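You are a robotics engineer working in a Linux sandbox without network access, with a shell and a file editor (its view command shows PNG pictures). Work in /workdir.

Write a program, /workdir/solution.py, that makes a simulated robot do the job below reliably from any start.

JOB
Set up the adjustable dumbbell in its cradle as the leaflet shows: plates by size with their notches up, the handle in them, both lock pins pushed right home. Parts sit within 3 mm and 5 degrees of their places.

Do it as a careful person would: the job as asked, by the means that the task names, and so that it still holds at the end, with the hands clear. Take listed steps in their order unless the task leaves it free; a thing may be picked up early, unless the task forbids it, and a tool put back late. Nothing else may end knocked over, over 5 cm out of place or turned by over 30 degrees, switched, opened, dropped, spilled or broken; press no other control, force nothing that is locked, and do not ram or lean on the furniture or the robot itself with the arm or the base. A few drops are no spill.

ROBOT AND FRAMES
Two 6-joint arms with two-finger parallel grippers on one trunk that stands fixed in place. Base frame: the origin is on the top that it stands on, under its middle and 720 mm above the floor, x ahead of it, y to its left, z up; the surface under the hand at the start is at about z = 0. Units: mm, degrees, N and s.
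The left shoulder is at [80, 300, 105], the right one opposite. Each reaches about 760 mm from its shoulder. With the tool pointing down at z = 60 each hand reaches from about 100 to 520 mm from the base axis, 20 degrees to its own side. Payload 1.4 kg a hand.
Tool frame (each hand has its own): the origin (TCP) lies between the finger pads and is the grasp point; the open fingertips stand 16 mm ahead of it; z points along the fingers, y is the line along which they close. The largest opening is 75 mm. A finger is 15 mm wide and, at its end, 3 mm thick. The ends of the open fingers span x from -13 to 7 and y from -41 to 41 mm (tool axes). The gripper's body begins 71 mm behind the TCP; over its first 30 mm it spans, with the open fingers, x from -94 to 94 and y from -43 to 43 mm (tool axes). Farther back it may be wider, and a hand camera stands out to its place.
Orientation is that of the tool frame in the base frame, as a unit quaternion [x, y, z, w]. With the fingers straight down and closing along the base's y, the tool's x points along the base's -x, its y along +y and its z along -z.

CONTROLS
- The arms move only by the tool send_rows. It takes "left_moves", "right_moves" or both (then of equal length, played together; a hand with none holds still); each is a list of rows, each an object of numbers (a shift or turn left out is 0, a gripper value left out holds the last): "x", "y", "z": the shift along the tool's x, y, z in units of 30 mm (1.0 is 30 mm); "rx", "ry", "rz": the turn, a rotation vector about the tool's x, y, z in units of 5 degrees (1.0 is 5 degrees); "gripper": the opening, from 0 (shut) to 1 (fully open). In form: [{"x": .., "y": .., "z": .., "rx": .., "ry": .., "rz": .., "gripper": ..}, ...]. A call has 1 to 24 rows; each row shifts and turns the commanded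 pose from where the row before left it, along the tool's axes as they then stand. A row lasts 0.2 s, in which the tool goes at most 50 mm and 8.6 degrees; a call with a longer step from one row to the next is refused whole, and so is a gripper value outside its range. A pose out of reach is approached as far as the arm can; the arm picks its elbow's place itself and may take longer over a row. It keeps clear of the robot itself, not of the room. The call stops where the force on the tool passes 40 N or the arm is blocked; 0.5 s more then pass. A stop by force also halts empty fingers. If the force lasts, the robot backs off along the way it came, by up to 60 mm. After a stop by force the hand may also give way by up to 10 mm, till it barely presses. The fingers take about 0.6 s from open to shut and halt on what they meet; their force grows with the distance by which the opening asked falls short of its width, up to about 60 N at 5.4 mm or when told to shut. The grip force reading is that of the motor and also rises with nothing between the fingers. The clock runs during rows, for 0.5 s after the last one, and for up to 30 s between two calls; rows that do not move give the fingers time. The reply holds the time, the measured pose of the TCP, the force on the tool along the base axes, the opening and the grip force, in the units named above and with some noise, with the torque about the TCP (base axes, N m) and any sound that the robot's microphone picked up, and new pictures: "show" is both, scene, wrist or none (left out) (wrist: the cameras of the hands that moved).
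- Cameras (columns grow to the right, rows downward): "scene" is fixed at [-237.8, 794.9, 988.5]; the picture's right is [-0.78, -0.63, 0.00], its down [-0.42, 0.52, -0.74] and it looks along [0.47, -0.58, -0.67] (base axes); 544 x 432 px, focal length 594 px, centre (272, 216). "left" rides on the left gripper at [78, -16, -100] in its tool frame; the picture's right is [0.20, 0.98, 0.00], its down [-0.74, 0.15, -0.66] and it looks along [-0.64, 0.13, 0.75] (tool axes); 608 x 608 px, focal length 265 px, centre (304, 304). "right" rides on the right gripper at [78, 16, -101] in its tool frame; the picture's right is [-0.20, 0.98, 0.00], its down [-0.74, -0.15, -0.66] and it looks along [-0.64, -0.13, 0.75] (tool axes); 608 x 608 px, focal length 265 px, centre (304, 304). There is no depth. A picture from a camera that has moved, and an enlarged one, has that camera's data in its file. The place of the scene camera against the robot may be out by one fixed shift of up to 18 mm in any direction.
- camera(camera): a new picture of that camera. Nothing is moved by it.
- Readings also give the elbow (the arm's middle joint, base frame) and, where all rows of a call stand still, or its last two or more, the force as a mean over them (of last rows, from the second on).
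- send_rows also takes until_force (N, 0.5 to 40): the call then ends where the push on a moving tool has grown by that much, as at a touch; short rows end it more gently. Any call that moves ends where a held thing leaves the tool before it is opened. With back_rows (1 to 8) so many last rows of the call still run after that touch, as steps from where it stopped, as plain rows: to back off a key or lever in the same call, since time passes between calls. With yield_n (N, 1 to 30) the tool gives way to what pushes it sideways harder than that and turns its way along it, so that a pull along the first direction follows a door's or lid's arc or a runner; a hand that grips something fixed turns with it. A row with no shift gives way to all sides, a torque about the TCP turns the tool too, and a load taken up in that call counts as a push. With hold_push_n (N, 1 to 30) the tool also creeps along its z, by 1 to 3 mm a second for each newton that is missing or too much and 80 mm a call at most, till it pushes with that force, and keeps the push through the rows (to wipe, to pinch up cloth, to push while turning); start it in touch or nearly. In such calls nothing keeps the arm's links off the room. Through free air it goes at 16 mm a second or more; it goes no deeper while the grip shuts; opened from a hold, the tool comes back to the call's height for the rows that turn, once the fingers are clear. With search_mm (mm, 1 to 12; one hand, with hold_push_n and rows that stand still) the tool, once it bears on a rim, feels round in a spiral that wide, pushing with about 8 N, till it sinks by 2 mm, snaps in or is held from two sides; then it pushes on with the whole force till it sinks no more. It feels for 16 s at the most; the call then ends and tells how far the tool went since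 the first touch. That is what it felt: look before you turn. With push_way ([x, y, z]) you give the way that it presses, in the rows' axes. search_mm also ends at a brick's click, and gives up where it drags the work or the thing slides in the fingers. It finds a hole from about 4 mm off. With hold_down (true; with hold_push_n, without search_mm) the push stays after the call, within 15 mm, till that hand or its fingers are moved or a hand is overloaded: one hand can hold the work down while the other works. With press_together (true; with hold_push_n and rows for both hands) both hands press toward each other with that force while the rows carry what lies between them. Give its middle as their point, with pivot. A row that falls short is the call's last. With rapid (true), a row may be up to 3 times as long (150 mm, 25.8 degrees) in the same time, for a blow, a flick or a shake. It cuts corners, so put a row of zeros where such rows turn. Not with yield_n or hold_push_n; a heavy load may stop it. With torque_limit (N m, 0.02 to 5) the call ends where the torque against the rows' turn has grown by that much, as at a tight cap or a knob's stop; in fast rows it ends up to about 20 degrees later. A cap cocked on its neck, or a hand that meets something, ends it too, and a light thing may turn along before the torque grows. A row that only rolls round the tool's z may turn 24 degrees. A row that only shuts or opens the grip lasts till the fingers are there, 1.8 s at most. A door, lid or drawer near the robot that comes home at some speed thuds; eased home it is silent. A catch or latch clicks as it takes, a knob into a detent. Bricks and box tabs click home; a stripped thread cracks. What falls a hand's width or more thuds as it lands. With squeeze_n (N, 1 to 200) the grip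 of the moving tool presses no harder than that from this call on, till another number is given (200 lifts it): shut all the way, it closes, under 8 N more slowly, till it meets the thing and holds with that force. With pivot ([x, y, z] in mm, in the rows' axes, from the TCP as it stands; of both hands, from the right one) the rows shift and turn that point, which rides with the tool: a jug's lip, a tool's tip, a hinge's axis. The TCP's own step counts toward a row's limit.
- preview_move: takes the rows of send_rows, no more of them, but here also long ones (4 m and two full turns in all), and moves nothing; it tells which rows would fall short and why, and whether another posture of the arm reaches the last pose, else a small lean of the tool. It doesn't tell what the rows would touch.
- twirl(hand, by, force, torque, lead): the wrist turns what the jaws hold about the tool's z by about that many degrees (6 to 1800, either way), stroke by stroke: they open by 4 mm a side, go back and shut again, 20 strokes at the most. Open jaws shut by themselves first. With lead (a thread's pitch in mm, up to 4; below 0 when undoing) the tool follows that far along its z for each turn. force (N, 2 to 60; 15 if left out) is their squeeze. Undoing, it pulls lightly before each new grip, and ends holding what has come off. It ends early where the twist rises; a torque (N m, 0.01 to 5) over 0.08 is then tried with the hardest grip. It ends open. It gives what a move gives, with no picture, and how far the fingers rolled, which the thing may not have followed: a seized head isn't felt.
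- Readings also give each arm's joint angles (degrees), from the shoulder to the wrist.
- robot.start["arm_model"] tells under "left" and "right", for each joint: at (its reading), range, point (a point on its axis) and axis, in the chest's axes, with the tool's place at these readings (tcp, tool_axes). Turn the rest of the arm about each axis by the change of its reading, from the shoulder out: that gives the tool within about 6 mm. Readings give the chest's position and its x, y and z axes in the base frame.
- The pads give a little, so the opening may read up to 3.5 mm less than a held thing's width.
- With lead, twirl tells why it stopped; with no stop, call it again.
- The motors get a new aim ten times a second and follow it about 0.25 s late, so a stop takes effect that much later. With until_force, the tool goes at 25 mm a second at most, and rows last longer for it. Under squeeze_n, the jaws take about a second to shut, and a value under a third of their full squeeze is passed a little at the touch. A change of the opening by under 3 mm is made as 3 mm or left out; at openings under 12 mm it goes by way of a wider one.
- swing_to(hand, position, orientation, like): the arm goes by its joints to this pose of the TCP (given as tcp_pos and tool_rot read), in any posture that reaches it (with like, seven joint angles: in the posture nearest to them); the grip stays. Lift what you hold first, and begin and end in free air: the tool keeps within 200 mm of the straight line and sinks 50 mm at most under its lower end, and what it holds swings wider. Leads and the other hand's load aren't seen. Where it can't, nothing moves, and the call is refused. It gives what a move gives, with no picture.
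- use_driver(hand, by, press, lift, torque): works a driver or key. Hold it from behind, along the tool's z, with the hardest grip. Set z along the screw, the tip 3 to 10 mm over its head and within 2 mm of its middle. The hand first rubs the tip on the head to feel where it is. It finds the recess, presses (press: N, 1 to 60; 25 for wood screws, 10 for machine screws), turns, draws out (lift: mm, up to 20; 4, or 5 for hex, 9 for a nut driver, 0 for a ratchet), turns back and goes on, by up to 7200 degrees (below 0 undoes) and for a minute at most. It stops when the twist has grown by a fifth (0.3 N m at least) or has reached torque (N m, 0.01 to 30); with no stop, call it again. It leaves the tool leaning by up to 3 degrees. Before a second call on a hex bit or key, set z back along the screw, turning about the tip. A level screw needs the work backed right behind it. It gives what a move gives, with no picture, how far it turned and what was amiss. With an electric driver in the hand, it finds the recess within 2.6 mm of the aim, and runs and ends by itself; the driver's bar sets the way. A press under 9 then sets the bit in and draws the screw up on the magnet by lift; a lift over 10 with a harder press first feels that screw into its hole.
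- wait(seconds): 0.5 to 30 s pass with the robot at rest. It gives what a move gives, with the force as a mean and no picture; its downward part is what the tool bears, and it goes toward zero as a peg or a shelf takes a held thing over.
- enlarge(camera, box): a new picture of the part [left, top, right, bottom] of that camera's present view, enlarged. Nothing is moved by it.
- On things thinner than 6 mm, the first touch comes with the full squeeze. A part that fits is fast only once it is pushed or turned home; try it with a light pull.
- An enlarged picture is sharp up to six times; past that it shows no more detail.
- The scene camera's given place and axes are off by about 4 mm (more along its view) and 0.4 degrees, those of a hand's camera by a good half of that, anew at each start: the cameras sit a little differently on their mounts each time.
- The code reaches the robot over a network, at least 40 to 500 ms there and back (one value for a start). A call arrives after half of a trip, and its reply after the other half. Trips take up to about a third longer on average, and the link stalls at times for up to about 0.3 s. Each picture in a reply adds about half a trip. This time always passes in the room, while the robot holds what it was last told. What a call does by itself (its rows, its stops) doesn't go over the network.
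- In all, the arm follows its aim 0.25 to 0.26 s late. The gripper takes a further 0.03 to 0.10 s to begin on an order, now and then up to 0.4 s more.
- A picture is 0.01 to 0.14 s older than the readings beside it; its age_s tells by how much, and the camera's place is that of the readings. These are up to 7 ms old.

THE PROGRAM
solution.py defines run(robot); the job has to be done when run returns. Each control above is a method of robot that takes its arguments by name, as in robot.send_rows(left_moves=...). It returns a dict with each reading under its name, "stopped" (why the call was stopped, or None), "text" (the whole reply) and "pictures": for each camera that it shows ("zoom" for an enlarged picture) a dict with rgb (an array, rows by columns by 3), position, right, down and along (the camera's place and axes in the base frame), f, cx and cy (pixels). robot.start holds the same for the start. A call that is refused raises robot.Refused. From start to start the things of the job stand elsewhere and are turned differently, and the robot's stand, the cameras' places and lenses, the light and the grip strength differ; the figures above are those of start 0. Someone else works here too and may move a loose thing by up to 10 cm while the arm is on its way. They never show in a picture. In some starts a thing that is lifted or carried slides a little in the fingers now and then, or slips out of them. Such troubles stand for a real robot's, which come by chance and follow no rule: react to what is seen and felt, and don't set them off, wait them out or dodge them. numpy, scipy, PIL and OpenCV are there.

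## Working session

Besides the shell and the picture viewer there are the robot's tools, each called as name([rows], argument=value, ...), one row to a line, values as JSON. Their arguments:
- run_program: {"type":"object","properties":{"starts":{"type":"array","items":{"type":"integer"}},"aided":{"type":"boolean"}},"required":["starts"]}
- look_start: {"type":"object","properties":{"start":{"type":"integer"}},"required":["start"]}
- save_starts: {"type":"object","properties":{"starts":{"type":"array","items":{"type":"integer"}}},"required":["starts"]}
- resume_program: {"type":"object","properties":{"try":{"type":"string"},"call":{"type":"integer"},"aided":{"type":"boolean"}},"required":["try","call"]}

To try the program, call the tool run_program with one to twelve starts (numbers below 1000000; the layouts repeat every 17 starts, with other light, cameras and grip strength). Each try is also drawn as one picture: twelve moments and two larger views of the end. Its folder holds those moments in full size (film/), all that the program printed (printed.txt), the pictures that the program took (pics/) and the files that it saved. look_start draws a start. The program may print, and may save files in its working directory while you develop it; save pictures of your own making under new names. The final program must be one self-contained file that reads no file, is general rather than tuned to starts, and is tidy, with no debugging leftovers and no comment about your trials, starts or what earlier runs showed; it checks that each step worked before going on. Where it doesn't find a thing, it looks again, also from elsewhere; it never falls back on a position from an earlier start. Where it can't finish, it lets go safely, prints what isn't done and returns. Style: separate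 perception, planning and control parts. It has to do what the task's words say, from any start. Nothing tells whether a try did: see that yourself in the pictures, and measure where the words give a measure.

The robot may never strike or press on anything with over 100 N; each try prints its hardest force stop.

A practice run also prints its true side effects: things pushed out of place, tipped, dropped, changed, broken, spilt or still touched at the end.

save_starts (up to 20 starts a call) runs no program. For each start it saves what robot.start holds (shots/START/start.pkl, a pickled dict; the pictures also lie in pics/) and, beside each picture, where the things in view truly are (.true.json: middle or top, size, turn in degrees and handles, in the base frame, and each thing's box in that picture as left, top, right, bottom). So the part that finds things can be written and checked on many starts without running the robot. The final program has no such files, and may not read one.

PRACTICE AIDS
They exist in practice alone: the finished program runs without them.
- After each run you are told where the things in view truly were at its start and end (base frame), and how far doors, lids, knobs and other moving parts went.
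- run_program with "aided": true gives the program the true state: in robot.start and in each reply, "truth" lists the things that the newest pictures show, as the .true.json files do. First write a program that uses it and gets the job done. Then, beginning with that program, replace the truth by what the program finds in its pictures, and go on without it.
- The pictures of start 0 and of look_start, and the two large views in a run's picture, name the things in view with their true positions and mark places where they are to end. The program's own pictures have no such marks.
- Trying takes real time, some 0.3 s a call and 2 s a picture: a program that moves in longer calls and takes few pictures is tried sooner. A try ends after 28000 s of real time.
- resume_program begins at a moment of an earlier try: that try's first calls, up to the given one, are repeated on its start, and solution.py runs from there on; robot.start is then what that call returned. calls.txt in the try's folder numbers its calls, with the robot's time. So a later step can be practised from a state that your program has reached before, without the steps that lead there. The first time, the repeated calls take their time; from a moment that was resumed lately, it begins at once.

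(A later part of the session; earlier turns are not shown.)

run_program(starts=[701,702,703,704,705,706,707,708,709,710,711,712], aided=false)

```text
start 701: the program ran to its end; ended at 780 s after 424 calls; force stops 0; side effects: none; picture: runs/057_start701/film.png
truly, at the start (base frame, mm): large weight plate middle [455.0, 312.0, 57.0], turned -90.0 degrees; large weight plate middle [455.0, 198.0, 57.0], turned -90.0 degrees; medium weight plate middle [455.0, 350.0, 51.0], turned -90.0 degrees; medium weight plate middle [455.0, 236.0, 51.0], turned -90.0 degrees; small weight plate middle [455.0, 160.0, 45.0], turned -90.0 degrees; small weight plate middle [455.0, 274.0, 45.0], turned -90.0 degrees; lock pin middle [230.0, 268.0, 12.0], turned -1.0 degrees; large weight plate middle [455.0, -390.0, 57.0], turned -90.0 degrees; large weight plate middle [455.0, -276.0, 57.0], turned -90.0 degrees; medium weight plate middle [455.0, -238.0, 51.0], turned -90.0 degrees; medium weight plate middle [455.0, -352.0, 51.0], turned -90.0 degrees; small weight plate middle [455.0, -200.0, 45.0], turned -90.0 degrees; small weight plate middle [455.0, -314.0, 45.0], turned -90.0 degrees; lock pin middle [230.0, -308.0, 12.0], turned -179.0 degrees; dumbbell handle middle [202.0, -42.0, 40.0], turned -92.0 degrees; steel handle weight middle [230.0, 495.0, 50.0], turned -90.0 degrees
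truly, at the end (base frame, mm): large weight plate middle [349.0, 64.0, 62.0], turned -90.0 degrees; large weight plate middle [349.0, 77.0, 62.0], turned -90.0 degrees; medium weight plate middle [350.0, 91.0, 62.0], turned -90.0 degrees; medium weight plate middle [350.0, 106.0, 62.0], turned -90.0 degrees; small weight plate middle [349.0, 132.0, 62.0], turned -90.0 degrees; small weight plate middle [350.0, 119.0, 62.0], turned -90.0 degrees; lock pin middle [350.0, 100.0, 35.0], turned 0.0 degrees; large weight plate middle [350.0, -104.0, 62.0], turned -90.0 degrees; large weight plate middle [350.0, -117.0, 62.0], turned -90.0 degrees; medium weight plate middle [350.0, -145.0, 62.0], turned -90.0 degrees; medium weight plate middle [350.0, -131.0, 62.0], turned -90.0 degrees; small weight plate middle [350.0, -172.0, 62.0], turned -90.0 degrees; small weight plate middle [350.0, -159.0, 62.0], turned -90.0 degrees; lock pin middle [349.0, -140.0, 35.0], turned 0.0 degrees; dumbbell handle middle [350.0, -20.0, 62.0], turned -90.0 degrees; dumbbell leaflet middle [626.0, -5.0, 133.0], turned -92.0 degrees
The dumbbell is set up.

start 702: the program ran to its end; ended at 980 s after 479 calls; force stops 0; side effects: none; picture: runs/057_start702/film.png
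truly, at the start (base frame, mm): large weight plate middle [455.0, 312.0, 57.0], turned -90.0 degrees; large weight plate middle [455.0, 198.0, 57.0], turned -90.0 degrees; medium weight plate middle [455.0, 350.0, 51.0], turned -90.0 degrees; medium weight plate middle [455.0, 236.0, 51.0], turned -90.0 degrees; small weight plate middle [455.0, 160.0, 45.0], turned -90.0 degrees; small weight plate middle [455.0, 274.0, 45.0], turned -90.0 degrees; lock pin middle [230.0, 268.0, 12.0], turned -1.0 degrees; large weight plate middle [455.0, -390.0, 57.0], turned -90.0 degrees; large weight plate middle [455.0, -276.0, 57.0], turned -90.0 degrees; medium weight plate middle [455.0, -238.0, 51.0], turned -90.0 degrees; medium weight plate middle [455.0, -352.0, 51.0], turned -90.0 degrees; small weight plate middle [455.0, -200.0, 45.0], turned -90.0 degrees; small weight plate middle [455.0, -314.0, 45.0], turned -90.0 degrees; lock pin middle [230.0, -308.0, 12.0], turned -179.0 degrees; dumbbell handle middle [175.0, -45.0, 40.0], turned -105.0 degrees; steel handle weight middle [230.0, 495.0, 50.0], turned -90.0 degrees
truly, at the end (base frame, mm): large weight plate middle [349.0, 64.0, 62.0], turned -90.0 degrees; large weight plate middle [349.0, 77.0, 62.0], turned -90.0 degrees; medium weight plate middle [350.0, 91.0, 62.0], turned -90.0 degrees; medium weight plate middle [349.0, 105.0, 62.0], turned -90.0 degrees; small weight plate middle [350.0, 132.0, 62.0], turned -90.0 degrees; small weight plate middle [350.0, 119.0, 62.0], turned -90.0 degrees; lock pin middle [349.0, 100.0, 35.0], turned -180.0 degrees; large weight plate middle [350.0, -104.0, 62.0], turned -90.0 degrees; large weight plate middle [350.0, -117.0, 62.0], turned -90.0 degrees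; medium weight plate middle [350.0, -145.0, 62.0], turned -90.0 degrees; medium weight plate middle [350.0, -131.0, 62.0], turned -90.0 degrees; small weight plate middle [350.0, -172.0, 62.0], turned -90.0 degrees; small weight plate middle [350.0, -159.0, 62.0], turned -90.0 degrees; lock pin middle [350.0, -140.0, 35.0], turned 180.0 degrees; dumbbell handle middle [350.0, -20.0, 62.0], turned -90.0 degrees; dumbbell leaflet middle [629.0, -60.0, 133.0], turned -89.0 degrees
Trouble: the blue plate slipped out of the fingers.
The dumbbell is set up.

start 703: the program ran to its end; ended at 795 s after 413 calls; force stops 0; side effects: none; picture: runs/057_start703/film.png
truly, at the start (base frame, mm): large weight plate middle [455.0, 312.0, 57.0], turned -90.0 degrees; large weight plate middle [455.0, 198.0, 57.0], turned -90.0 degrees; medium weight plate middle [455.0, 350.0, 51.0], turned -90.0 degrees; medium weight plate middle [455.0, 236.0, 51.0], turned -90.0 degrees; small weight plate middle [455.0, 160.0, 45.0], turned -90.0 degrees; small weight plate middle [455.0, 274.0, 45.0], turned -90.0 degrees; lock pin middle [230.0, 268.0, 12.0], turned -1.0 degrees; large weight plate middle [455.0, -390.0, 57.0], turned -90.0 degrees; large weight plate middle [455.0, -276.0, 57.0], turned -90.0 degrees; medium weight plate middle [455.0, -238.0, 51.0], turned -90.0 degrees; medium weight plate middle [455.0, -352.0, 51.0], turned -90.0 degrees; small weight plate middle [455.0, -200.0, 45.0], turned -90.0 degrees; small weight plate middle [455.0, -314.0, 45.0], turned -90.0 degrees; lock pin middle [230.0, -308.0, 12.0], turned -179.0 degrees; dumbbell handle middle [224.0, -39.0, 40.0], turned 78.0 degrees; steel handle weight middle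 [230.0, 495.0, 50.0], turned -90.0 degrees
truly, at the end (base frame, mm): large weight plate middle [350.0, 64.0, 62.0], turned -90.0 degrees; large weight plate middle [350.0, 78.0, 62.0], turned -90.0 degrees; medium weight plate middle [350.0, 92.0, 62.0], turned -90.0 degrees; medium weight plate middle [350.0, 105.0, 62.0], turned -90.0 degrees; small weight plate middle [350.0, 132.0, 62.0], turned -90.0 degrees; small weight plate middle [350.0, 119.0, 62.0], turned -90.0 degrees; lock pin middle [350.0, 100.0, 35.0], turned 0.0 degrees; large weight plate middle [350.0, -104.0, 62.0], turned -90.0 degrees; large weight plate middle [349.0, -117.0, 62.0], turned -90.0 degrees; medium weight plate middle [350.0, -145.0, 62.0], turned -90.0 degrees; medium weight plate middle [350.0, -131.0, 62.0], turned -90.0 degrees; small weight plate middle [350.0, -172.0, 62.0], turned -90.0 degrees; small weight plate middle [349.0, -159.0, 62.0], turned -90.0 degrees; lock pin middle [350.0, -140.0, 35.0], turned 180.0 degrees; dumbbell handle middle [350.0, -20.0, 62.0], turned 90.0 degrees; dumbbell leaflet middle [630.0, -24.0, 133.0], turned -89.0 degrees
The dumbbell is set up.

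start 704: the program ran to its end; ended at 967 s after 466 calls; force stops 0; side effects: none; picture: runs/057_start704/film.png
truly, at the start (base frame, mm): large weight plate middle [455.0, 312.0, 57.0], turned -90.0 degrees; large weight plate middle [455.0, 198.0, 57.0], turned -90.0 degrees; medium weight plate middle [455.0, 350.0, 51.0], turned -90.0 degrees; medium weight plate middle [455.0, 236.0, 51.0], turned -90.0 degrees; small weight plate middle [455.0, 160.0, 45.0], turned -90.0 degrees; small weight plate middle [455.0, 274.0, 45.0], turned -90.0 degrees; lock pin middle [230.0, 268.0, 12.0], turned -1.0 degrees; large weight plate middle [455.0, -390.0, 57.0], turned -90.0 degrees; large weight plate middle [455.0, -276.0, 57.0], turned -90.0 degrees; medium weight plate middle [455.0, -238.0, 51.0], turned -90.0 degrees; medium weight plate middle [455.0, -352.0, 51.0], turned -90.0 degrees; small weight plate middle [455.0, -200.0, 45.0], turned -90.0 degrees; small weight plate middle [455.0, -314.0, 45.0], turned -90.0 degrees; lock pin middle [230.0, -308.0, 12.0], turned -179.0 degrees; dumbbell handle middle [215.0, -26.0, 40.0], turned -92.0 degrees; white rope cord middle [417.0, 565.0, 3.0]
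truly, at the end (base frame, mm): large weight plate middle [350.0, 64.0, 62.0], turned -90.0 degrees; large weight plate middle [350.0, 77.0, 62.0], turned -90.0 degrees; medium weight plate middle [351.0, 91.0, 62.0], turned -90.0 degrees; medium weight plate middle [350.0, 105.0, 62.0], turned -90.0 degrees; small weight plate middle [350.0, 132.0, 62.0], turned -90.0 degrees; small weight plate middle [350.0, 119.0, 62.0], turned -90.0 degrees; lock pin middle [350.0, 100.0, 35.0], turned 0.0 degrees; large weight plate middle [350.0, -104.0, 62.0], turned -90.0 degrees; large weight plate middle [350.0, -117.0, 62.0], turned -90.0 degrees; medium weight plate middle [350.0, -145.0, 62.0], turned -90.0 degrees; medium weight plate middle [350.0, -131.0, 62.0], turned -90.0 degrees; small weight plate middle [350.0, -172.0, 62.0], turned -90.0 degrees; small weight plate middle [350.0, -159.0, 62.0], turned -90.0 degrees; lock pin middle [349.0, -140.0, 35.0], turned 0.0 degrees; dumbbell handle middle [350.0, -20.0, 62.0], turned -90.0 degrees; dumbbell leaflet middle [629.0, 3.0, 133.0], turned -91.0 degrees
Trouble: the handle is not where it was.
The dumbbell is set up.

start 705: the program ran to its end; ended at 1006 s after 526 calls; force stops 0; side effects: none; picture: runs/057_start705/film.png
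truly, at the start (base frame, mm): large weight plate middle [455.0, 312.0, 57.0], turned -90.0 degrees; large weight plate middle [455.0, 198.0, 57.0], turned -90.0 degrees; medium weight plate middle [455.0, 350.0, 51.0], turned -90.0 degrees; medium weight plate middle [455.0, 236.0, 51.0], turned -90.0 degrees; small weight plate middle [455.0, 160.0, 45.0], turned -90.0 degrees; small weight plate middle [455.0, 274.0, 45.0], turned -90.0 degrees; lock pin middle [230.0, 268.0, 12.0], turned -1.0 degrees; large weight plate middle [455.0, -390.0, 57.0], turned -90.0 degrees; large weight plate middle [455.0, -276.0, 57.0], turned -90.0 degrees; medium weight plate middle [455.0, -238.0, 51.0], turned -90.0 degrees; medium weight plate middle [455.0, -352.0, 51.0], turned -90.0 degrees; small weight plate middle [455.0, -200.0, 45.0], turned -90.0 degrees; small weight plate middle [455.0, -314.0, 45.0], turned -90.0 degrees; lock pin middle [230.0, -308.0, 12.0], turned -179.0 degrees; dumbbell handle middle [217.0, 23.0, 40.0], turned -79.0 degrees; steel handle weight middle [230.0, 495.0, 50.0], turned -90.0 degrees
truly, at the end (base frame, mm): large weight plate middle [350.0, 64.0, 62.0], turned -90.0 degrees; large weight plate middle [349.0, 77.0, 62.0], turned -90.0 degrees; medium weight plate middle [349.0, 91.0, 62.0], turned -90.0 degrees; medium weight plate middle [349.0, 105.0, 62.0], turned -90.0 degrees; small weight plate middle [350.0, 132.0, 62.0], turned -90.0 degrees; small weight plate middle [350.0, 119.0, 62.0], turned -90.0 degrees; large weight plate middle [350.0, -104.0, 62.0], turned -90.0 degrees; large weight plate middle [350.0, -117.0, 62.0], turned -90.0 degrees; medium weight plate middle [350.0, -145.0, 62.0], turned 90.0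 degrees; medium weight plate middle [350.0, -132.0, 62.0], turned -90.0 degrees; small weight plate middle [350.0, -172.0, 62.0], turned -90.0 degrees; small weight plate middle [350.0, -159.0, 62.0], turned -90.0 degrees; lock pin middle [350.0, -140.0, 35.0], turned 180.0 degrees; dumbbell handle middle [350.0, -20.0, 62.0], turned -90.0 degrees; dumbbell leaflet middle [621.0, -37.0, 133.0], turned -92.0 degrees; steel handle weight middle [230.0, 495.0, 50.0], turned -90.0 degrees
Trouble: the red plate slipped out of the fingers.
Trouble: the blue plate slipped out of the fingers.
Trouble: the handle does not go into the notches.
The dumbbell is set up.

start 706: the program ran to its end; ended at 827 s after 426 calls; force stops 0; side effects: none; picture: runs/057_start706/film.png
truly, at the start (base frame, mm): large weight plate middle [455.0, 312.0, 57.0], turned -90.0 degrees; large weight plate middle [455.0, 198.0, 57.0], turned -90.0 degrees; medium weight plate middle [455.0, 350.0, 51.0], turned -90.0 degrees; medium weight plate middle [455.0, 236.0, 51.0], turned -90.0 degrees; small weight plate middle [455.0, 160.0, 45.0], turned -90.0 degrees; small weight plate middle [455.0, 274.0, 45.0], turned -90.0 degrees; lock pin middle [230.0, 268.0, 12.0], turned -1.0 degrees; large weight plate middle [455.0, -390.0, 57.0], turned -90.0 degrees; large weight plate middle [455.0, -276.0, 57.0], turned -90.0 degrees; medium weight plate middle [455.0, -238.0, 51.0], turned -90.0 degrees; medium weight plate middle [455.0, -352.0, 51.0], turned -90.0 degrees; small weight plate middle [455.0, -200.0, 45.0], turned -90.0 degrees; small weight plate middle [455.0, -314.0, 45.0], turned -90.0 degrees; lock pin middle [230.0, -308.0, 12.0], turned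 -179.0 degrees; dumbbell handle middle [210.0, 0.0, 40.0], turned -111.0 degrees; steel handle weight middle [230.0, 495.0, 50.0], turned -90.0 degrees
truly, at the end (base frame, mm): large weight plate middle [350.0, 64.0, 62.0], turned -90.0 degrees; large weight plate middle [350.0, 77.0, 62.0], turned -90.0 degrees; medium weight plate middle [350.0, 91.0, 62.0], turned -90.0 degrees; medium weight plate middle [351.0, 105.0, 62.0], turned -90.0 degrees; small weight plate middle [351.0, 132.0, 62.0], turned -90.0 degrees; small weight plate middle [350.0, 119.0, 62.0], turned -90.0 degrees; lock pin middle [351.0, 100.0, 35.0], turned 0.0 degrees; large weight plate middle [350.0, -104.0, 62.0], turned -90.0 degrees; large weight plate middle [349.0, -117.0, 62.0], turned -90.0 degrees; medium weight plate middle [349.0, -145.0, 62.0], turned -90.0 degrees; medium weight plate middle [350.0, -131.0, 62.0], turned -90.0 degrees; small weight plate middle [350.0, -172.0, 62.0], turned -90.0 degrees; small weight plate middle [349.0, -159.0, 62.0], turned -90.0 degrees; lock pin middle [350.0, -140.0, 35.0], turned 180.0 degrees; dumbbell handle middle [350.0, -20.0, 62.0], turned -90.0 degrees; dumbbell leaflet middle [629.0, -63.0, 133.0], turned -89.0 degrees
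The dumbbell is set up.

start 707: the program ran to its end; ended at 947 s after 489 calls; force stops 0; side effects: none; picture: runs/057_start707/film.png
truly, at the start (base frame, mm): large weight plate middle [455.0, 312.0, 57.0], turned -90.0 degrees; large weight plate middle [455.0, 198.0, 57.0], turned -90.0 degrees; medium weight plate middle [455.0, 350.0, 51.0], turned -90.0 degrees; medium weight plate middle [455.0, 236.0, 51.0], turned -90.0 degrees; small weight plate middle [455.0, 160.0, 45.0], turned -90.0 degrees; small weight plate middle [455.0, 274.0, 45.0], turned -90.0 degrees; lock pin middle [230.0, 268.0, 12.0], turned -1.0 degrees; large weight plate middle [455.0, -390.0, 57.0], turned -90.0 degrees; large weight plate middle [455.0, -276.0, 57.0], turned -90.0 degrees; medium weight plate middle [455.0, -238.0, 51.0], turned -90.0 degrees; medium weight plate middle [455.0, -352.0, 51.0], turned -90.0 degrees; small weight plate middle [455.0, -200.0, 45.0], turned -90.0 degrees; small weight plate middle [455.0, -314.0, 45.0], turned -90.0 degrees; dumbbell handle middle [196.0, -13.0, 40.0], turned 105.0 degrees; steel handle weight middle [230.0, 495.0, 50.0], turned -90.0 degrees; white rope cord middle [417.0, 565.0, 3.0]
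truly, at the end (base frame, mm): large weight plate middle [350.0, 64.0, 62.0], turned -90.0 degrees; large weight plate middle [350.0, 77.0, 62.0], turned -90.0 degrees; medium weight plate middle [350.0, 91.0, 62.0], turned -90.0 degrees; medium weight plate middle [350.0, 105.0, 62.0], turned -90.0 degrees; small weight plate middle [350.0, 132.0, 62.0], turned -90.0 degrees; small weight plate middle [350.0, 119.0, 62.0], turned -90.0 degrees; lock pin middle [350.0, 100.0, 35.0], turned 0.0 degrees; large weight plate middle [350.0, -104.0, 62.0], turned -90.0 degrees; large weight plate middle [350.0, -118.0, 62.0], turned -90.0 degrees; medium weight plate middle [350.0, -145.0, 62.0], turned -90.0 degrees; medium weight plate middle [350.0, -131.0, 62.0], turned -90.0 degrees; small weight plate middle [350.0, -172.0, 62.0], turned -90.0 degrees; small weight plate middle [350.0, -159.0, 62.0], turned -90.0 degrees; lock pin middle [350.0, -140.0, 35.0], turned 180.0 degrees; dumbbell handle middle [350.0, -20.0, 62.0], turned 90.0 degrees; dumbbell leaflet middle [622.0, -37.0, 133.0], turned -88.0 degrees
Trouble: the black plate is not where it was.
The dumbbell is set up.

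start 708: the program ran to its end; ended at 813 s after 461 calls; force stops 0; side effects: none; picture: runs/057_start708/film.png
truly, at the start (base frame, mm): large weight plate middle [455.0, 212.0, 57.0], turned -90.0 degrees; large weight plate middle [455.0, 98.0, 57.0], turned -90.0 degrees; medium weight plate middle [455.0, 250.0, 51.0], turned -90.0 degrees; medium weight plate middle [455.0, 136.0, 51.0], turned -90.0 degrees; small weight plate middle [455.0, 60.0, 45.0], turned -90.0 degrees; small weight plate middle [455.0, 174.0, 45.0], turned -90.0 degrees; lock pin middle [230.0, 168.0, 12.0], turned -1.0 degrees; large weight plate middle [455.0, -490.0, 57.0], turned -90.0 degrees; large weight plate middle [455.0, -376.0, 57.0], turned -90.0 degrees; medium weight plate middle [455.0, -338.0, 51.0], turned -90.0 degrees; medium weight plate middle [455.0, -452.0, 51.0], turned -90.0 degrees; small weight plate middle [455.0, -300.0, 45.0], turned -90.0 degrees; small weight plate middle [455.0, -414.0, 45.0], turned -90.0 degrees; lock pin middle [230.0, -408.0, 12.0], turned -179.0 degrees; dumbbell handle middle [140.0, -50.0, 40.0], turned 96.0 degrees; white rope cord middle [417.0, 465.0, 3.0]
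truly, at the end (base frame, mm): large weight plate middle [350.0, -36.0, 62.0], turned -90.0 degrees; large weight plate middle [350.0, -23.0, 62.0], turned -90.0 degrees; medium weight plate middle [350.0, -9.0, 62.0], turned -90.0 degrees; medium weight plate middle [350.0, 5.0, 62.0], turned -90.0 degrees; small weight plate middle [351.0, 32.0, 62.0], turned -90.0 degrees; small weight plate middle [350.0, 19.0, 62.0], turned -90.0 degrees; large weight plate middle [350.0, -204.0, 62.0], turned -90.0 degrees; large weight plate middle [350.0, -217.0, 62.0], turned -90.0 degrees; medium weight plate middle [350.0, -245.0, 62.0], turned -90.0 degrees; medium weight plate middle [350.0, -231.0, 62.0], turned -90.0 degrees; small weight plate middle [350.0, -272.0, 62.0], turned -90.0 degrees; small weight plate middle [351.0, -259.0, 62.0], turned -90.0 degrees; lock pin middle [351.0, -240.0, 35.0], turned -180.0 degrees; dumbbell handle middle [350.0, -120.0, 62.0], turned 90.0 degrees; dumbbell leaflet middle [626.0, -136.0, 133.0], turned -88.0 degrees; steel handle weight middle [230.0, 395.0, 50.0], turned -90.0 degrees
The dumbbell is set up.

start 709: the program ran to its end; ended at 1317 s after 584 calls; force stops 0; side effects: none; picture: runs/057_start709/film.png
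truly, at the start (base frame, mm): large weight plate middle [455.0, 312.0, 57.0], turned -90.0 degrees; large weight plate middle [455.0, 198.0, 57.0], turned -90.0 degrees; medium weight plate middle [455.0, 350.0, 51.0], turned -90.0 degrees; medium weight plate middle [455.0, 236.0, 51.0], turned -90.0 degrees; small weight plate middle [455.0, 160.0, 45.0], turned -90.0 degrees; small weight plate middle [455.0, 274.0, 45.0], turned -90.0 degrees; lock pin middle [230.0, 268.0, 12.0], turned -1.0 degrees; large weight plate middle [455.0, -390.0, 57.0], turned -90.0 degrees; large weight plate middle [455.0, -276.0, 57.0], turned -90.0 degrees; medium weight plate middle [455.0, -238.0, 51.0], turned -90.0 degrees; medium weight plate middle [455.0, -352.0, 51.0], turned -90.0 degrees; small weight plate middle [455.0, -200.0, 45.0], turned -90.0 degrees; small weight plate middle [455.0, -314.0, 45.0], turned -90.0 degrees; lock pin middle [230.0, -308.0, 12.0], turned -179.0 degrees; dumbbell handle middle [163.0, -16.0, 40.0], turned -95.0 degrees; steel handle weight middle [230.0, 495.0, 50.0], turned -90.0 degrees
truly, at the end (base frame, mm): large weight plate middle [350.0, 64.0, 62.0], turned -90.0 degrees; large weight plate middle [351.0, 78.0, 62.0], turned -90.0 degrees; medium weight plate middle [350.0, 91.0, 62.0], turned -90.0 degrees; medium weight plate middle [350.0, 105.0, 62.0], turned -90.0 degrees; small weight plate middle [350.0, 132.0, 62.0], turned -90.0 degrees; small weight plate middle [350.0, 119.0, 62.0], turned -90.0 degrees; large weight plate middle [350.0, -104.0, 62.0], turned -90.0 degrees; large weight plate middle [350.0, -117.0, 62.0], turned -90.0 degrees; medium weight plate middle [350.0, -145.0, 62.0], turned -90.0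 degrees; medium weight plate middle [350.0, -131.0, 62.0], turned 90.0 degrees; small weight plate middle [350.0, -172.0, 62.0], turned -90.0 degrees; small weight plate middle [350.0, -159.0, 62.0], turned -90.0 degrees; lock pin middle [351.0, -140.0, 35.0], turned 180.0 degrees; dumbbell handle middle [350.0, -20.0, 62.0], turned -90.0 degrees; dumbbell leaflet middle [629.0, -20.0, 133.0], turned -90.0 degrees; steel handle weight middle [230.0, 495.0, 50.0], turned -90.0 degrees
Trouble: the blue plate slipped out of the fingers.
Trouble: the blue plate slipped out of the fingers.
Trouble: the handle is not where it was.
The dumbbell is set up.

start 710: the program ran to its end; ended at 1004 s after 570 calls; force stops 0; side effects: none; picture: runs/057_start710/film.png
truly, at the start (base frame, mm): large weight plate middle [455.0, 312.0, 57.0], turned -90.0 degrees; large weight plate middle [455.0, 198.0, 57.0], turned -90.0 degrees; medium weight plate middle [455.0, 350.0, 51.0], turned -90.0 degrees; medium weight plate middle [455.0, 236.0, 51.0], turned -90.0 degrees; small weight plate middle [455.0, 160.0, 45.0], turned -90.0 degrees; small weight plate middle [455.0, 274.0, 45.0], turned -90.0 degrees; lock pin middle [230.0, 268.0, 12.0], turned -1.0 degrees; large weight plate middle [455.0, -390.0, 57.0], turned -90.0 degrees; large weight plate middle [455.0, -276.0, 57.0], turned -90.0 degrees; medium weight plate middle [455.0, -238.0, 51.0], turned -90.0 degrees; medium weight plate middle [455.0, -352.0, 51.0], turned -90.0 degrees; small weight plate middle [455.0, -200.0, 45.0], turned -90.0 degrees; small weight plate middle [455.0, -314.0, 45.0], turned -90.0 degrees; lock pin middle [230.0, -308.0, 12.0], turned -179.0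 degrees; dumbbell handle middle [182.0, -30.0, 40.0], turned -107.0 degrees; steel handle weight middle [230.0, 495.0, 50.0], turned -90.0 degrees
truly, at the end (base frame, mm): large weight plate middle [350.0, 64.0, 62.0], turned -90.0 degrees; large weight plate middle [351.0, 77.0, 62.0], turned -90.0 degrees; medium weight plate middle [351.0, 91.0, 62.0], turned -90.0 degrees; medium weight plate middle [350.0, 105.0, 62.0], turned -90.0 degrees; small weight plate middle [350.0, 132.0, 62.0], turned -90.0 degrees; small weight plate middle [350.0, 119.0, 62.0], turned -90.0 degrees; lock pin middle [351.0, 100.0, 35.0], turned 0.0 degrees; large weight plate middle [350.0, -104.0, 62.0], turned -90.0 degrees; large weight plate middle [350.0, -117.0, 62.0], turned -90.0 degrees; medium weight plate middle [350.0, -145.0, 62.0], turned 90.0 degrees; medium weight plate middle [350.0, -131.0, 62.0], turned -90.0 degrees; small weight plate middle [350.0, -172.0, 62.0], turned -90.0 degrees; small weight plate middle [350.0, -159.0, 62.0], turned -90.0 degrees; lock pin middle [350.0, -140.0, 35.0], turned 180.0 degrees; dumbbell handle middle [350.0, -20.0, 62.0], turned -90.0 degrees; dumbbell leaflet middle [629.0, -20.0, 133.0], turned -90.0 degrees
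Trouble: the red plate slipped out of the fingers.
Trouble: the blue plate slipped out of the fingers.
Trouble: the blue plate slipped out of the fingers.
Trouble: the black plate slipped out of the fingers.
Trouble: the handle is not where it was.
The dumbbell is set up.

start 711: the program ran to its end; ended at 870 s after 432 calls; force stops 0; side effects: none; picture: runs/057_start711/film.png
truly, at the start (base frame, mm): large weight plate middle [455.0, 312.0, 57.0], turned -90.0 degrees; large weight plate middle [455.0, 198.0, 57.0], turned -90.0 degrees; medium weight plate middle [455.0, 350.0, 51.0], turned -90.0 degrees; medium weight plate middle [455.0, 236.0, 51.0], turned -90.0 degrees; small weight plate middle [455.0, 160.0, 45.0], turned -90.0 degrees; small weight plate middle [455.0, 274.0, 45.0], turned -90.0 degrees; lock pin middle [230.0, 268.0, 12.0], turned -1.0 degrees; large weight plate middle [455.0, -390.0, 57.0], turned -90.0 degrees; large weight plate middle [455.0, -276.0, 57.0], turned -90.0 degrees; medium weight plate middle [455.0, -238.0, 51.0], turned -90.0 degrees; medium weight plate middle [455.0, -352.0, 51.0], turned -90.0 degrees; small weight plate middle [455.0, -200.0, 45.0], turned -90.0 degrees; small weight plate middle [455.0, -314.0, 45.0], turned -90.0 degrees; lock pin middle [230.0, -308.0, 12.0], turned -179.0 degrees; dumbbell handle middle [138.0, -9.0, 40.0], turned 96.0 degrees; white rope cord middle [417.0, 565.0, 3.0]
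truly, at the end (base frame, mm): large weight plate middle [350.0, 64.0, 62.0], turned -90.0 degrees; large weight plate middle [350.0, 77.0, 62.0], turned -90.0 degrees; medium weight plate middle [351.0, 91.0, 62.0], turned -90.0 degrees; medium weight plate middle [350.0, 105.0, 62.0], turned -90.0 degrees; small weight plate middle [350.0, 132.0, 62.0], turned -90.0 degrees; small weight plate middle [350.0, 119.0, 62.0], turned -90.0 degrees; large weight plate middle [350.0, -104.0, 62.0], turned -90.0 degrees; large weight plate middle [350.0, -117.0, 62.0], turned -90.0 degrees; medium weight plate middle [351.0, -145.0, 62.0], turned -90.0 degrees; medium weight plate middle [349.0, -131.0, 62.0], turned -90.0 degrees; small weight plate middle [350.0, -172.0, 62.0], turned -90.0 degrees; small weight plate middle [350.0, -159.0, 62.0], turned -90.0 degrees; lock pin middle [350.0, -140.0, 35.0], turned 180.0 degrees; dumbbell handle middle [350.0, -20.0, 62.0], turned 90.0 degrees; dumbbell leaflet middle [627.0, 4.0, 133.0], turned -90.0 degrees; steel handle weight middle [230.0, 495.0, 50.0], turned -90.0 degrees
The dumbbell is set up.

start 712: the program ran to its end; ended at 881 s after 450 calls; force stops 0; side effects: none; picture: runs/057_start712/film.png
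truly, at the start (base frame, mm): large weight plate middle [455.0, 312.0, 57.0], turned -90.0 degrees; large weight plate middle [455.0, 198.0, 57.0], turned -90.0 degrees; medium weight plate middle [455.0, 350.0, 51.0], turned -90.0 degrees; medium weight plate middle [455.0, 236.0, 51.0], turned -90.0 degrees; small weight plate middle [455.0, 160.0, 45.0], turned -90.0 degrees; small weight plate middle [455.0, 274.0, 45.0], turned -90.0 degrees; lock pin middle [230.0, 268.0, 12.0], turned -1.0 degrees; large weight plate middle [455.0, -390.0, 57.0], turned -90.0 degrees; large weight plate middle [455.0, -276.0, 57.0], turned -90.0 degrees; medium weight plate middle [455.0, -238.0, 51.0], turned -90.0 degrees; medium weight plate middle [455.0, -352.0, 51.0], turned -90.0 degrees; small weight plate middle [455.0, -200.0, 45.0], turned -90.0 degrees; small weight plate middle [455.0, -314.0, 45.0], turned -90.0 degrees; lock pin middle [230.0, -308.0, 12.0], turned -179.0 degrees; dumbbell handle middle [148.0, -12.0, 40.0], turned -82.0 degrees; white rope cord middle [417.0, 565.0, 3.0]
truly, at the end (base frame, mm): large weight plate middle [349.0, 64.0, 62.0], turned -90.0 degrees; large weight plate middle [350.0, 77.0, 62.0], turned -90.0 degrees; medium weight plate middle [349.0, 92.0, 62.0], turned -90.0 degrees; medium weight plate middle [350.0, 105.0, 62.0], turned -90.0 degrees; small weight plate middle [349.0, 132.0, 62.0], turned -90.0 degrees; small weight plate middle [350.0, 119.0, 62.0], turned -90.0 degrees; lock pin middle [350.0, 100.0, 35.0], turned 0.0 degrees; large weight plate middle [349.0, -104.0, 62.0], turned -90.0 degrees; large weight plate middle [351.0, -117.0, 62.0], turned -90.0 degrees; medium weight plate middle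 [350.0, -145.0, 62.0], turned -90.0 degrees; medium weight plate middle [349.0, -131.0, 62.0], turned -90.0 degrees; small weight plate middle [349.0, -172.0, 62.0], turned -90.0 degrees; small weight plate middle [350.0, -159.0, 62.0], turned -90.0 degrees; lock pin middle [350.0, -140.0, 35.0], turned 180.0 degrees; dumbbell handle middle [350.0, -20.0, 62.0], turned -90.0 degrees; dumbbell leaflet middle [628.0, 32.0, 133.0], turned -90.0 degrees
Trouble: the black plate slipped out of the fingers.
The dumbbell is set up.
```

```bash
cd /workdir; cmp solution.py dev/clean_057.py && echo "solution is clean build"; for s in 705 708 709 711; do echo == $s; ls runs/057_start$s | tr '\n' ' '; echo; ls runs/057_start$s/film | tr '\n' ' '; echo; ls runs/057_start$s/pics | grep png | tail -42 | tr '\n' ' '; echo; done; cat dev/sheet.py
```

```text
solution is clean build
== 705
calls.txt film film.png pics printed.txt solution.py 
00_0s.png 01_37s.png 02_75s.png 03_122s.png 04_176s.png 05_247s.png 06_310s.png 07_431s.png 08_599s.png 09_744s.png 10_871s.png 11_1006s.png 
471_right.png 472_left.png 474_right.png 475_left.png 477_right.png 478_left.png 480_right.png 481_left.png 483_right.png 484_left.png 490_left.png 491_right.png 493_right.png 496_left.png 498_left.png 500_left.png 505_left.png 507_left.png 509_left.png 513_left.png 515_left.png 517_left.png 519_left.png 521_left.png 527_left.png 531_left.png 536_left.png 539_right.png 541_right.png 543_right.png 548_right.png 550_right.png 552_right.png 555_right.png 558_right.png 560_right.png 562_right.png 565_right.png 567_right.png 573_right.png 577_right.png 581_right.png 
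== 708
calls.txt film film.png pics printed.txt solution.py 
00_0s.png 01_32s.png 02_75s.png 03_101s.png 04_147s.png 05_187s.png 06_267s.png 07_335s.png 08_465s.png 09_579s.png 10_756s.png 11_813s.png 
395_right.png 397_right.png 399_left.png 401_left.png 403_left.png 405_left.png 410_left.png 413_left.png 415_left.png 418_left.png 421_left.png 423_left.png 425_left.png 427_left.png 429_left.png 431_left.png 434_left.png 438_left.png 440_left.png 442_left.png 444_left.png 446_left.png 452_left.png 456_left.png 461_left.png 463_right.png 465_right.png 467_right.png 469_right.png 474_right.png 476_right.png 479_right.png 482_right.png 485_right.png 488_right.png 490_right.png 492_right.png 494_right.png 496_right.png 502_right.png 507_right.png 511_right.png 
== 709
calls.txt film film.png pics printed.txt solution.py 
00_0s.png 01_43s.png 02_94s.png 03_136s.png 04_217s.png 05_303s.png 06_472s.png 07_661s.png 08_816s.png 09_957s.png 10_1183s.png 11_1317s.png 
536_left.png 538_right.png 539_left.png 541_right.png 542_left.png 544_right.png 545_left.png 547_right.png 548_left.png 550_right.png 551_left.png 556_left.png 557_right.png 560_right.png 563_left.png 565_left.png 567_left.png 572_left.png 574_left.png 576_left.png 579_left.png 581_left.png 583_left.png 585_left.png 588_left.png 594_left.png 598_left.png 602_left.png 605_right.png 607_right.png 609_right.png 615_right.png 617_right.png 619_right.png 622_right.png 624_right.png 626_right.png 628_right.png 630_right.png 636_right.png 640_right.png 645_right.png 
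== 711
calls.txt film film.png pics printed.txt solution.py 
00_0s.png 01_38s.png 02_76s.png 03_98s.png 04_145s.png 05_206s.png 06_291s.png 07_406s.png 08_570s.png 09_668s.png 10_784s.png 11_870s.png 
376_left.png 378_right.png 379_left.png 381_right.png 382_left.png 384_right.png 385_left.png 387_right.png 388_left.png 394_left.png 395_right.png 397_right.png 399_left.png 401_left.png 403_left.png 406_left.png 411_left.png 413_left.png 415_left.png 418_left.png 420_left.png 422_left.png 424_left.png 427_left.png 433_left.png 437_left.png 441_left.png 444_right.png 446_right.png 448_right.png 450_right.png 455_right.png 457_right.png 459_right.png 462_right.png 464_right.png 467_right.png 469_right.png 471_right.png 477_right.png 481_right.png 485_right.png 
import cv2,numpy as np,glob,sys
def sheet(d,first,n,out,box,s,cols=4,step=1):
    fs=sorted(glob.glob(f'{d}/pics/*.png'),key=lambda f:int(f.split('/')[-1].split('_')[0]))
    fs=[f for f in fs if int(f.split('/')[-1].split('_')[0])>=first][::step][:n]
    ims=[]
    for f in fs:
        im=cv2.resize(cv2.imread(f),(608,608))[box[1]:box[3],box[0]:box[2]]
        im=np.uint8(255*(im/255.)**.7);im=cv2.resize(im,None,fx=s,fy=s,interpolation=cv2.INTER_CUBIC)
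        cv2.putText(im,f.split('/')[-1][:-4],(4,16),0,.6,(0,255,255),2);ims.append(im)
    while len(ims)%cols: ims.append(ims[0]*0)
    cv2.imwrite(out,np.vstack([np.hstack(ims[k:k+cols]) for k in range(0,len(ims),cols)]))
if __name__=='__main__':
    a=sys.argv;sheet('/workdir/runs/'+a[1],int(a[2]),int(a[3]),'/tmp/a.png',eval(a[4]) if len(a)>4 else (0,0,608,608),float(a[5]) if len(a)>5 else .6,int(a[6]) if len(a)>6 else 4,int(a[7]) if len(a)>7 else 1)
```

View /workdir/runs/057_start705/film.png

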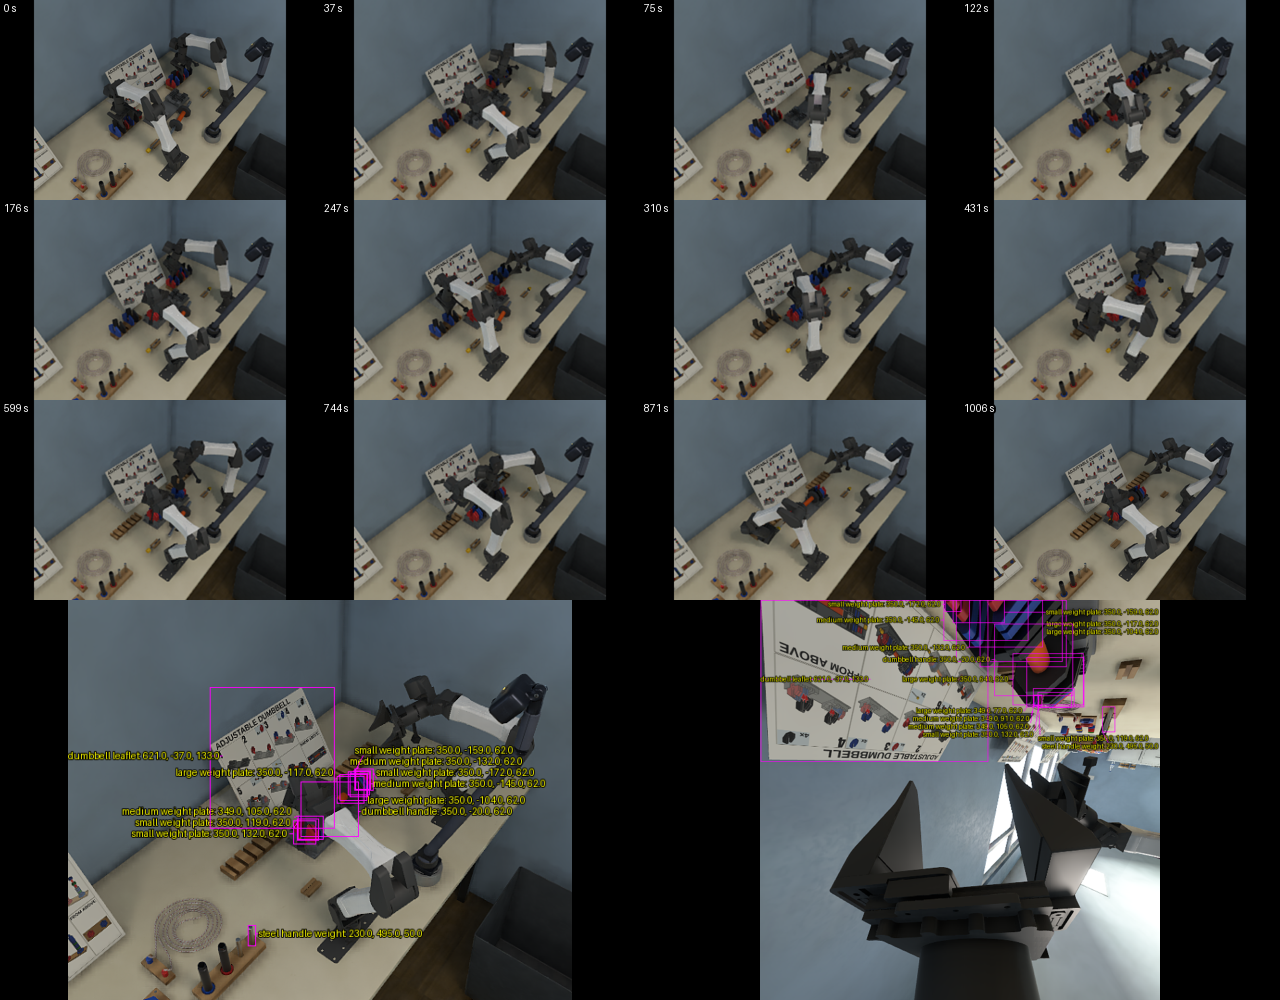

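```bash
cd /workdir; cat > /tmp/pins.py <<'E'
import cv2,numpy as np,glob,sys
ims=[]
for r in sys.argv[1:]:
    fs=sorted(glob.glob(f'runs/{r}/pics/*_left.png'),key=lambda f:int(f.split('/')[-1].split('_')[0]))
    f=fs[-2]
    im=cv2.imread(f)[130:400,170:440]
    im=np.uint8(255*(im/255.)**.7);im=cv2.resize(im,None,fx=1.7,fy=1.7,interpolation=cv2.INTER_CUBIC)
    cv2.putText(im,r[-3:]+' '+f.split('/')[-1][:-4],(4,18),0,.6,(0,255,255),2);ims.append(im)
while len(ims)%3: ims.append(ims[0]*0)
cv2.imwrite('/tmp/a.png',np.vstack([np.hstack(ims[k:k+3]) for k in range(0,len(ims),3)]))
E
python3 /tmp/pins.py 057_start705 057_start708 057_start709 057_start711 057_start701 057_start706
```

```text
(no output)
```

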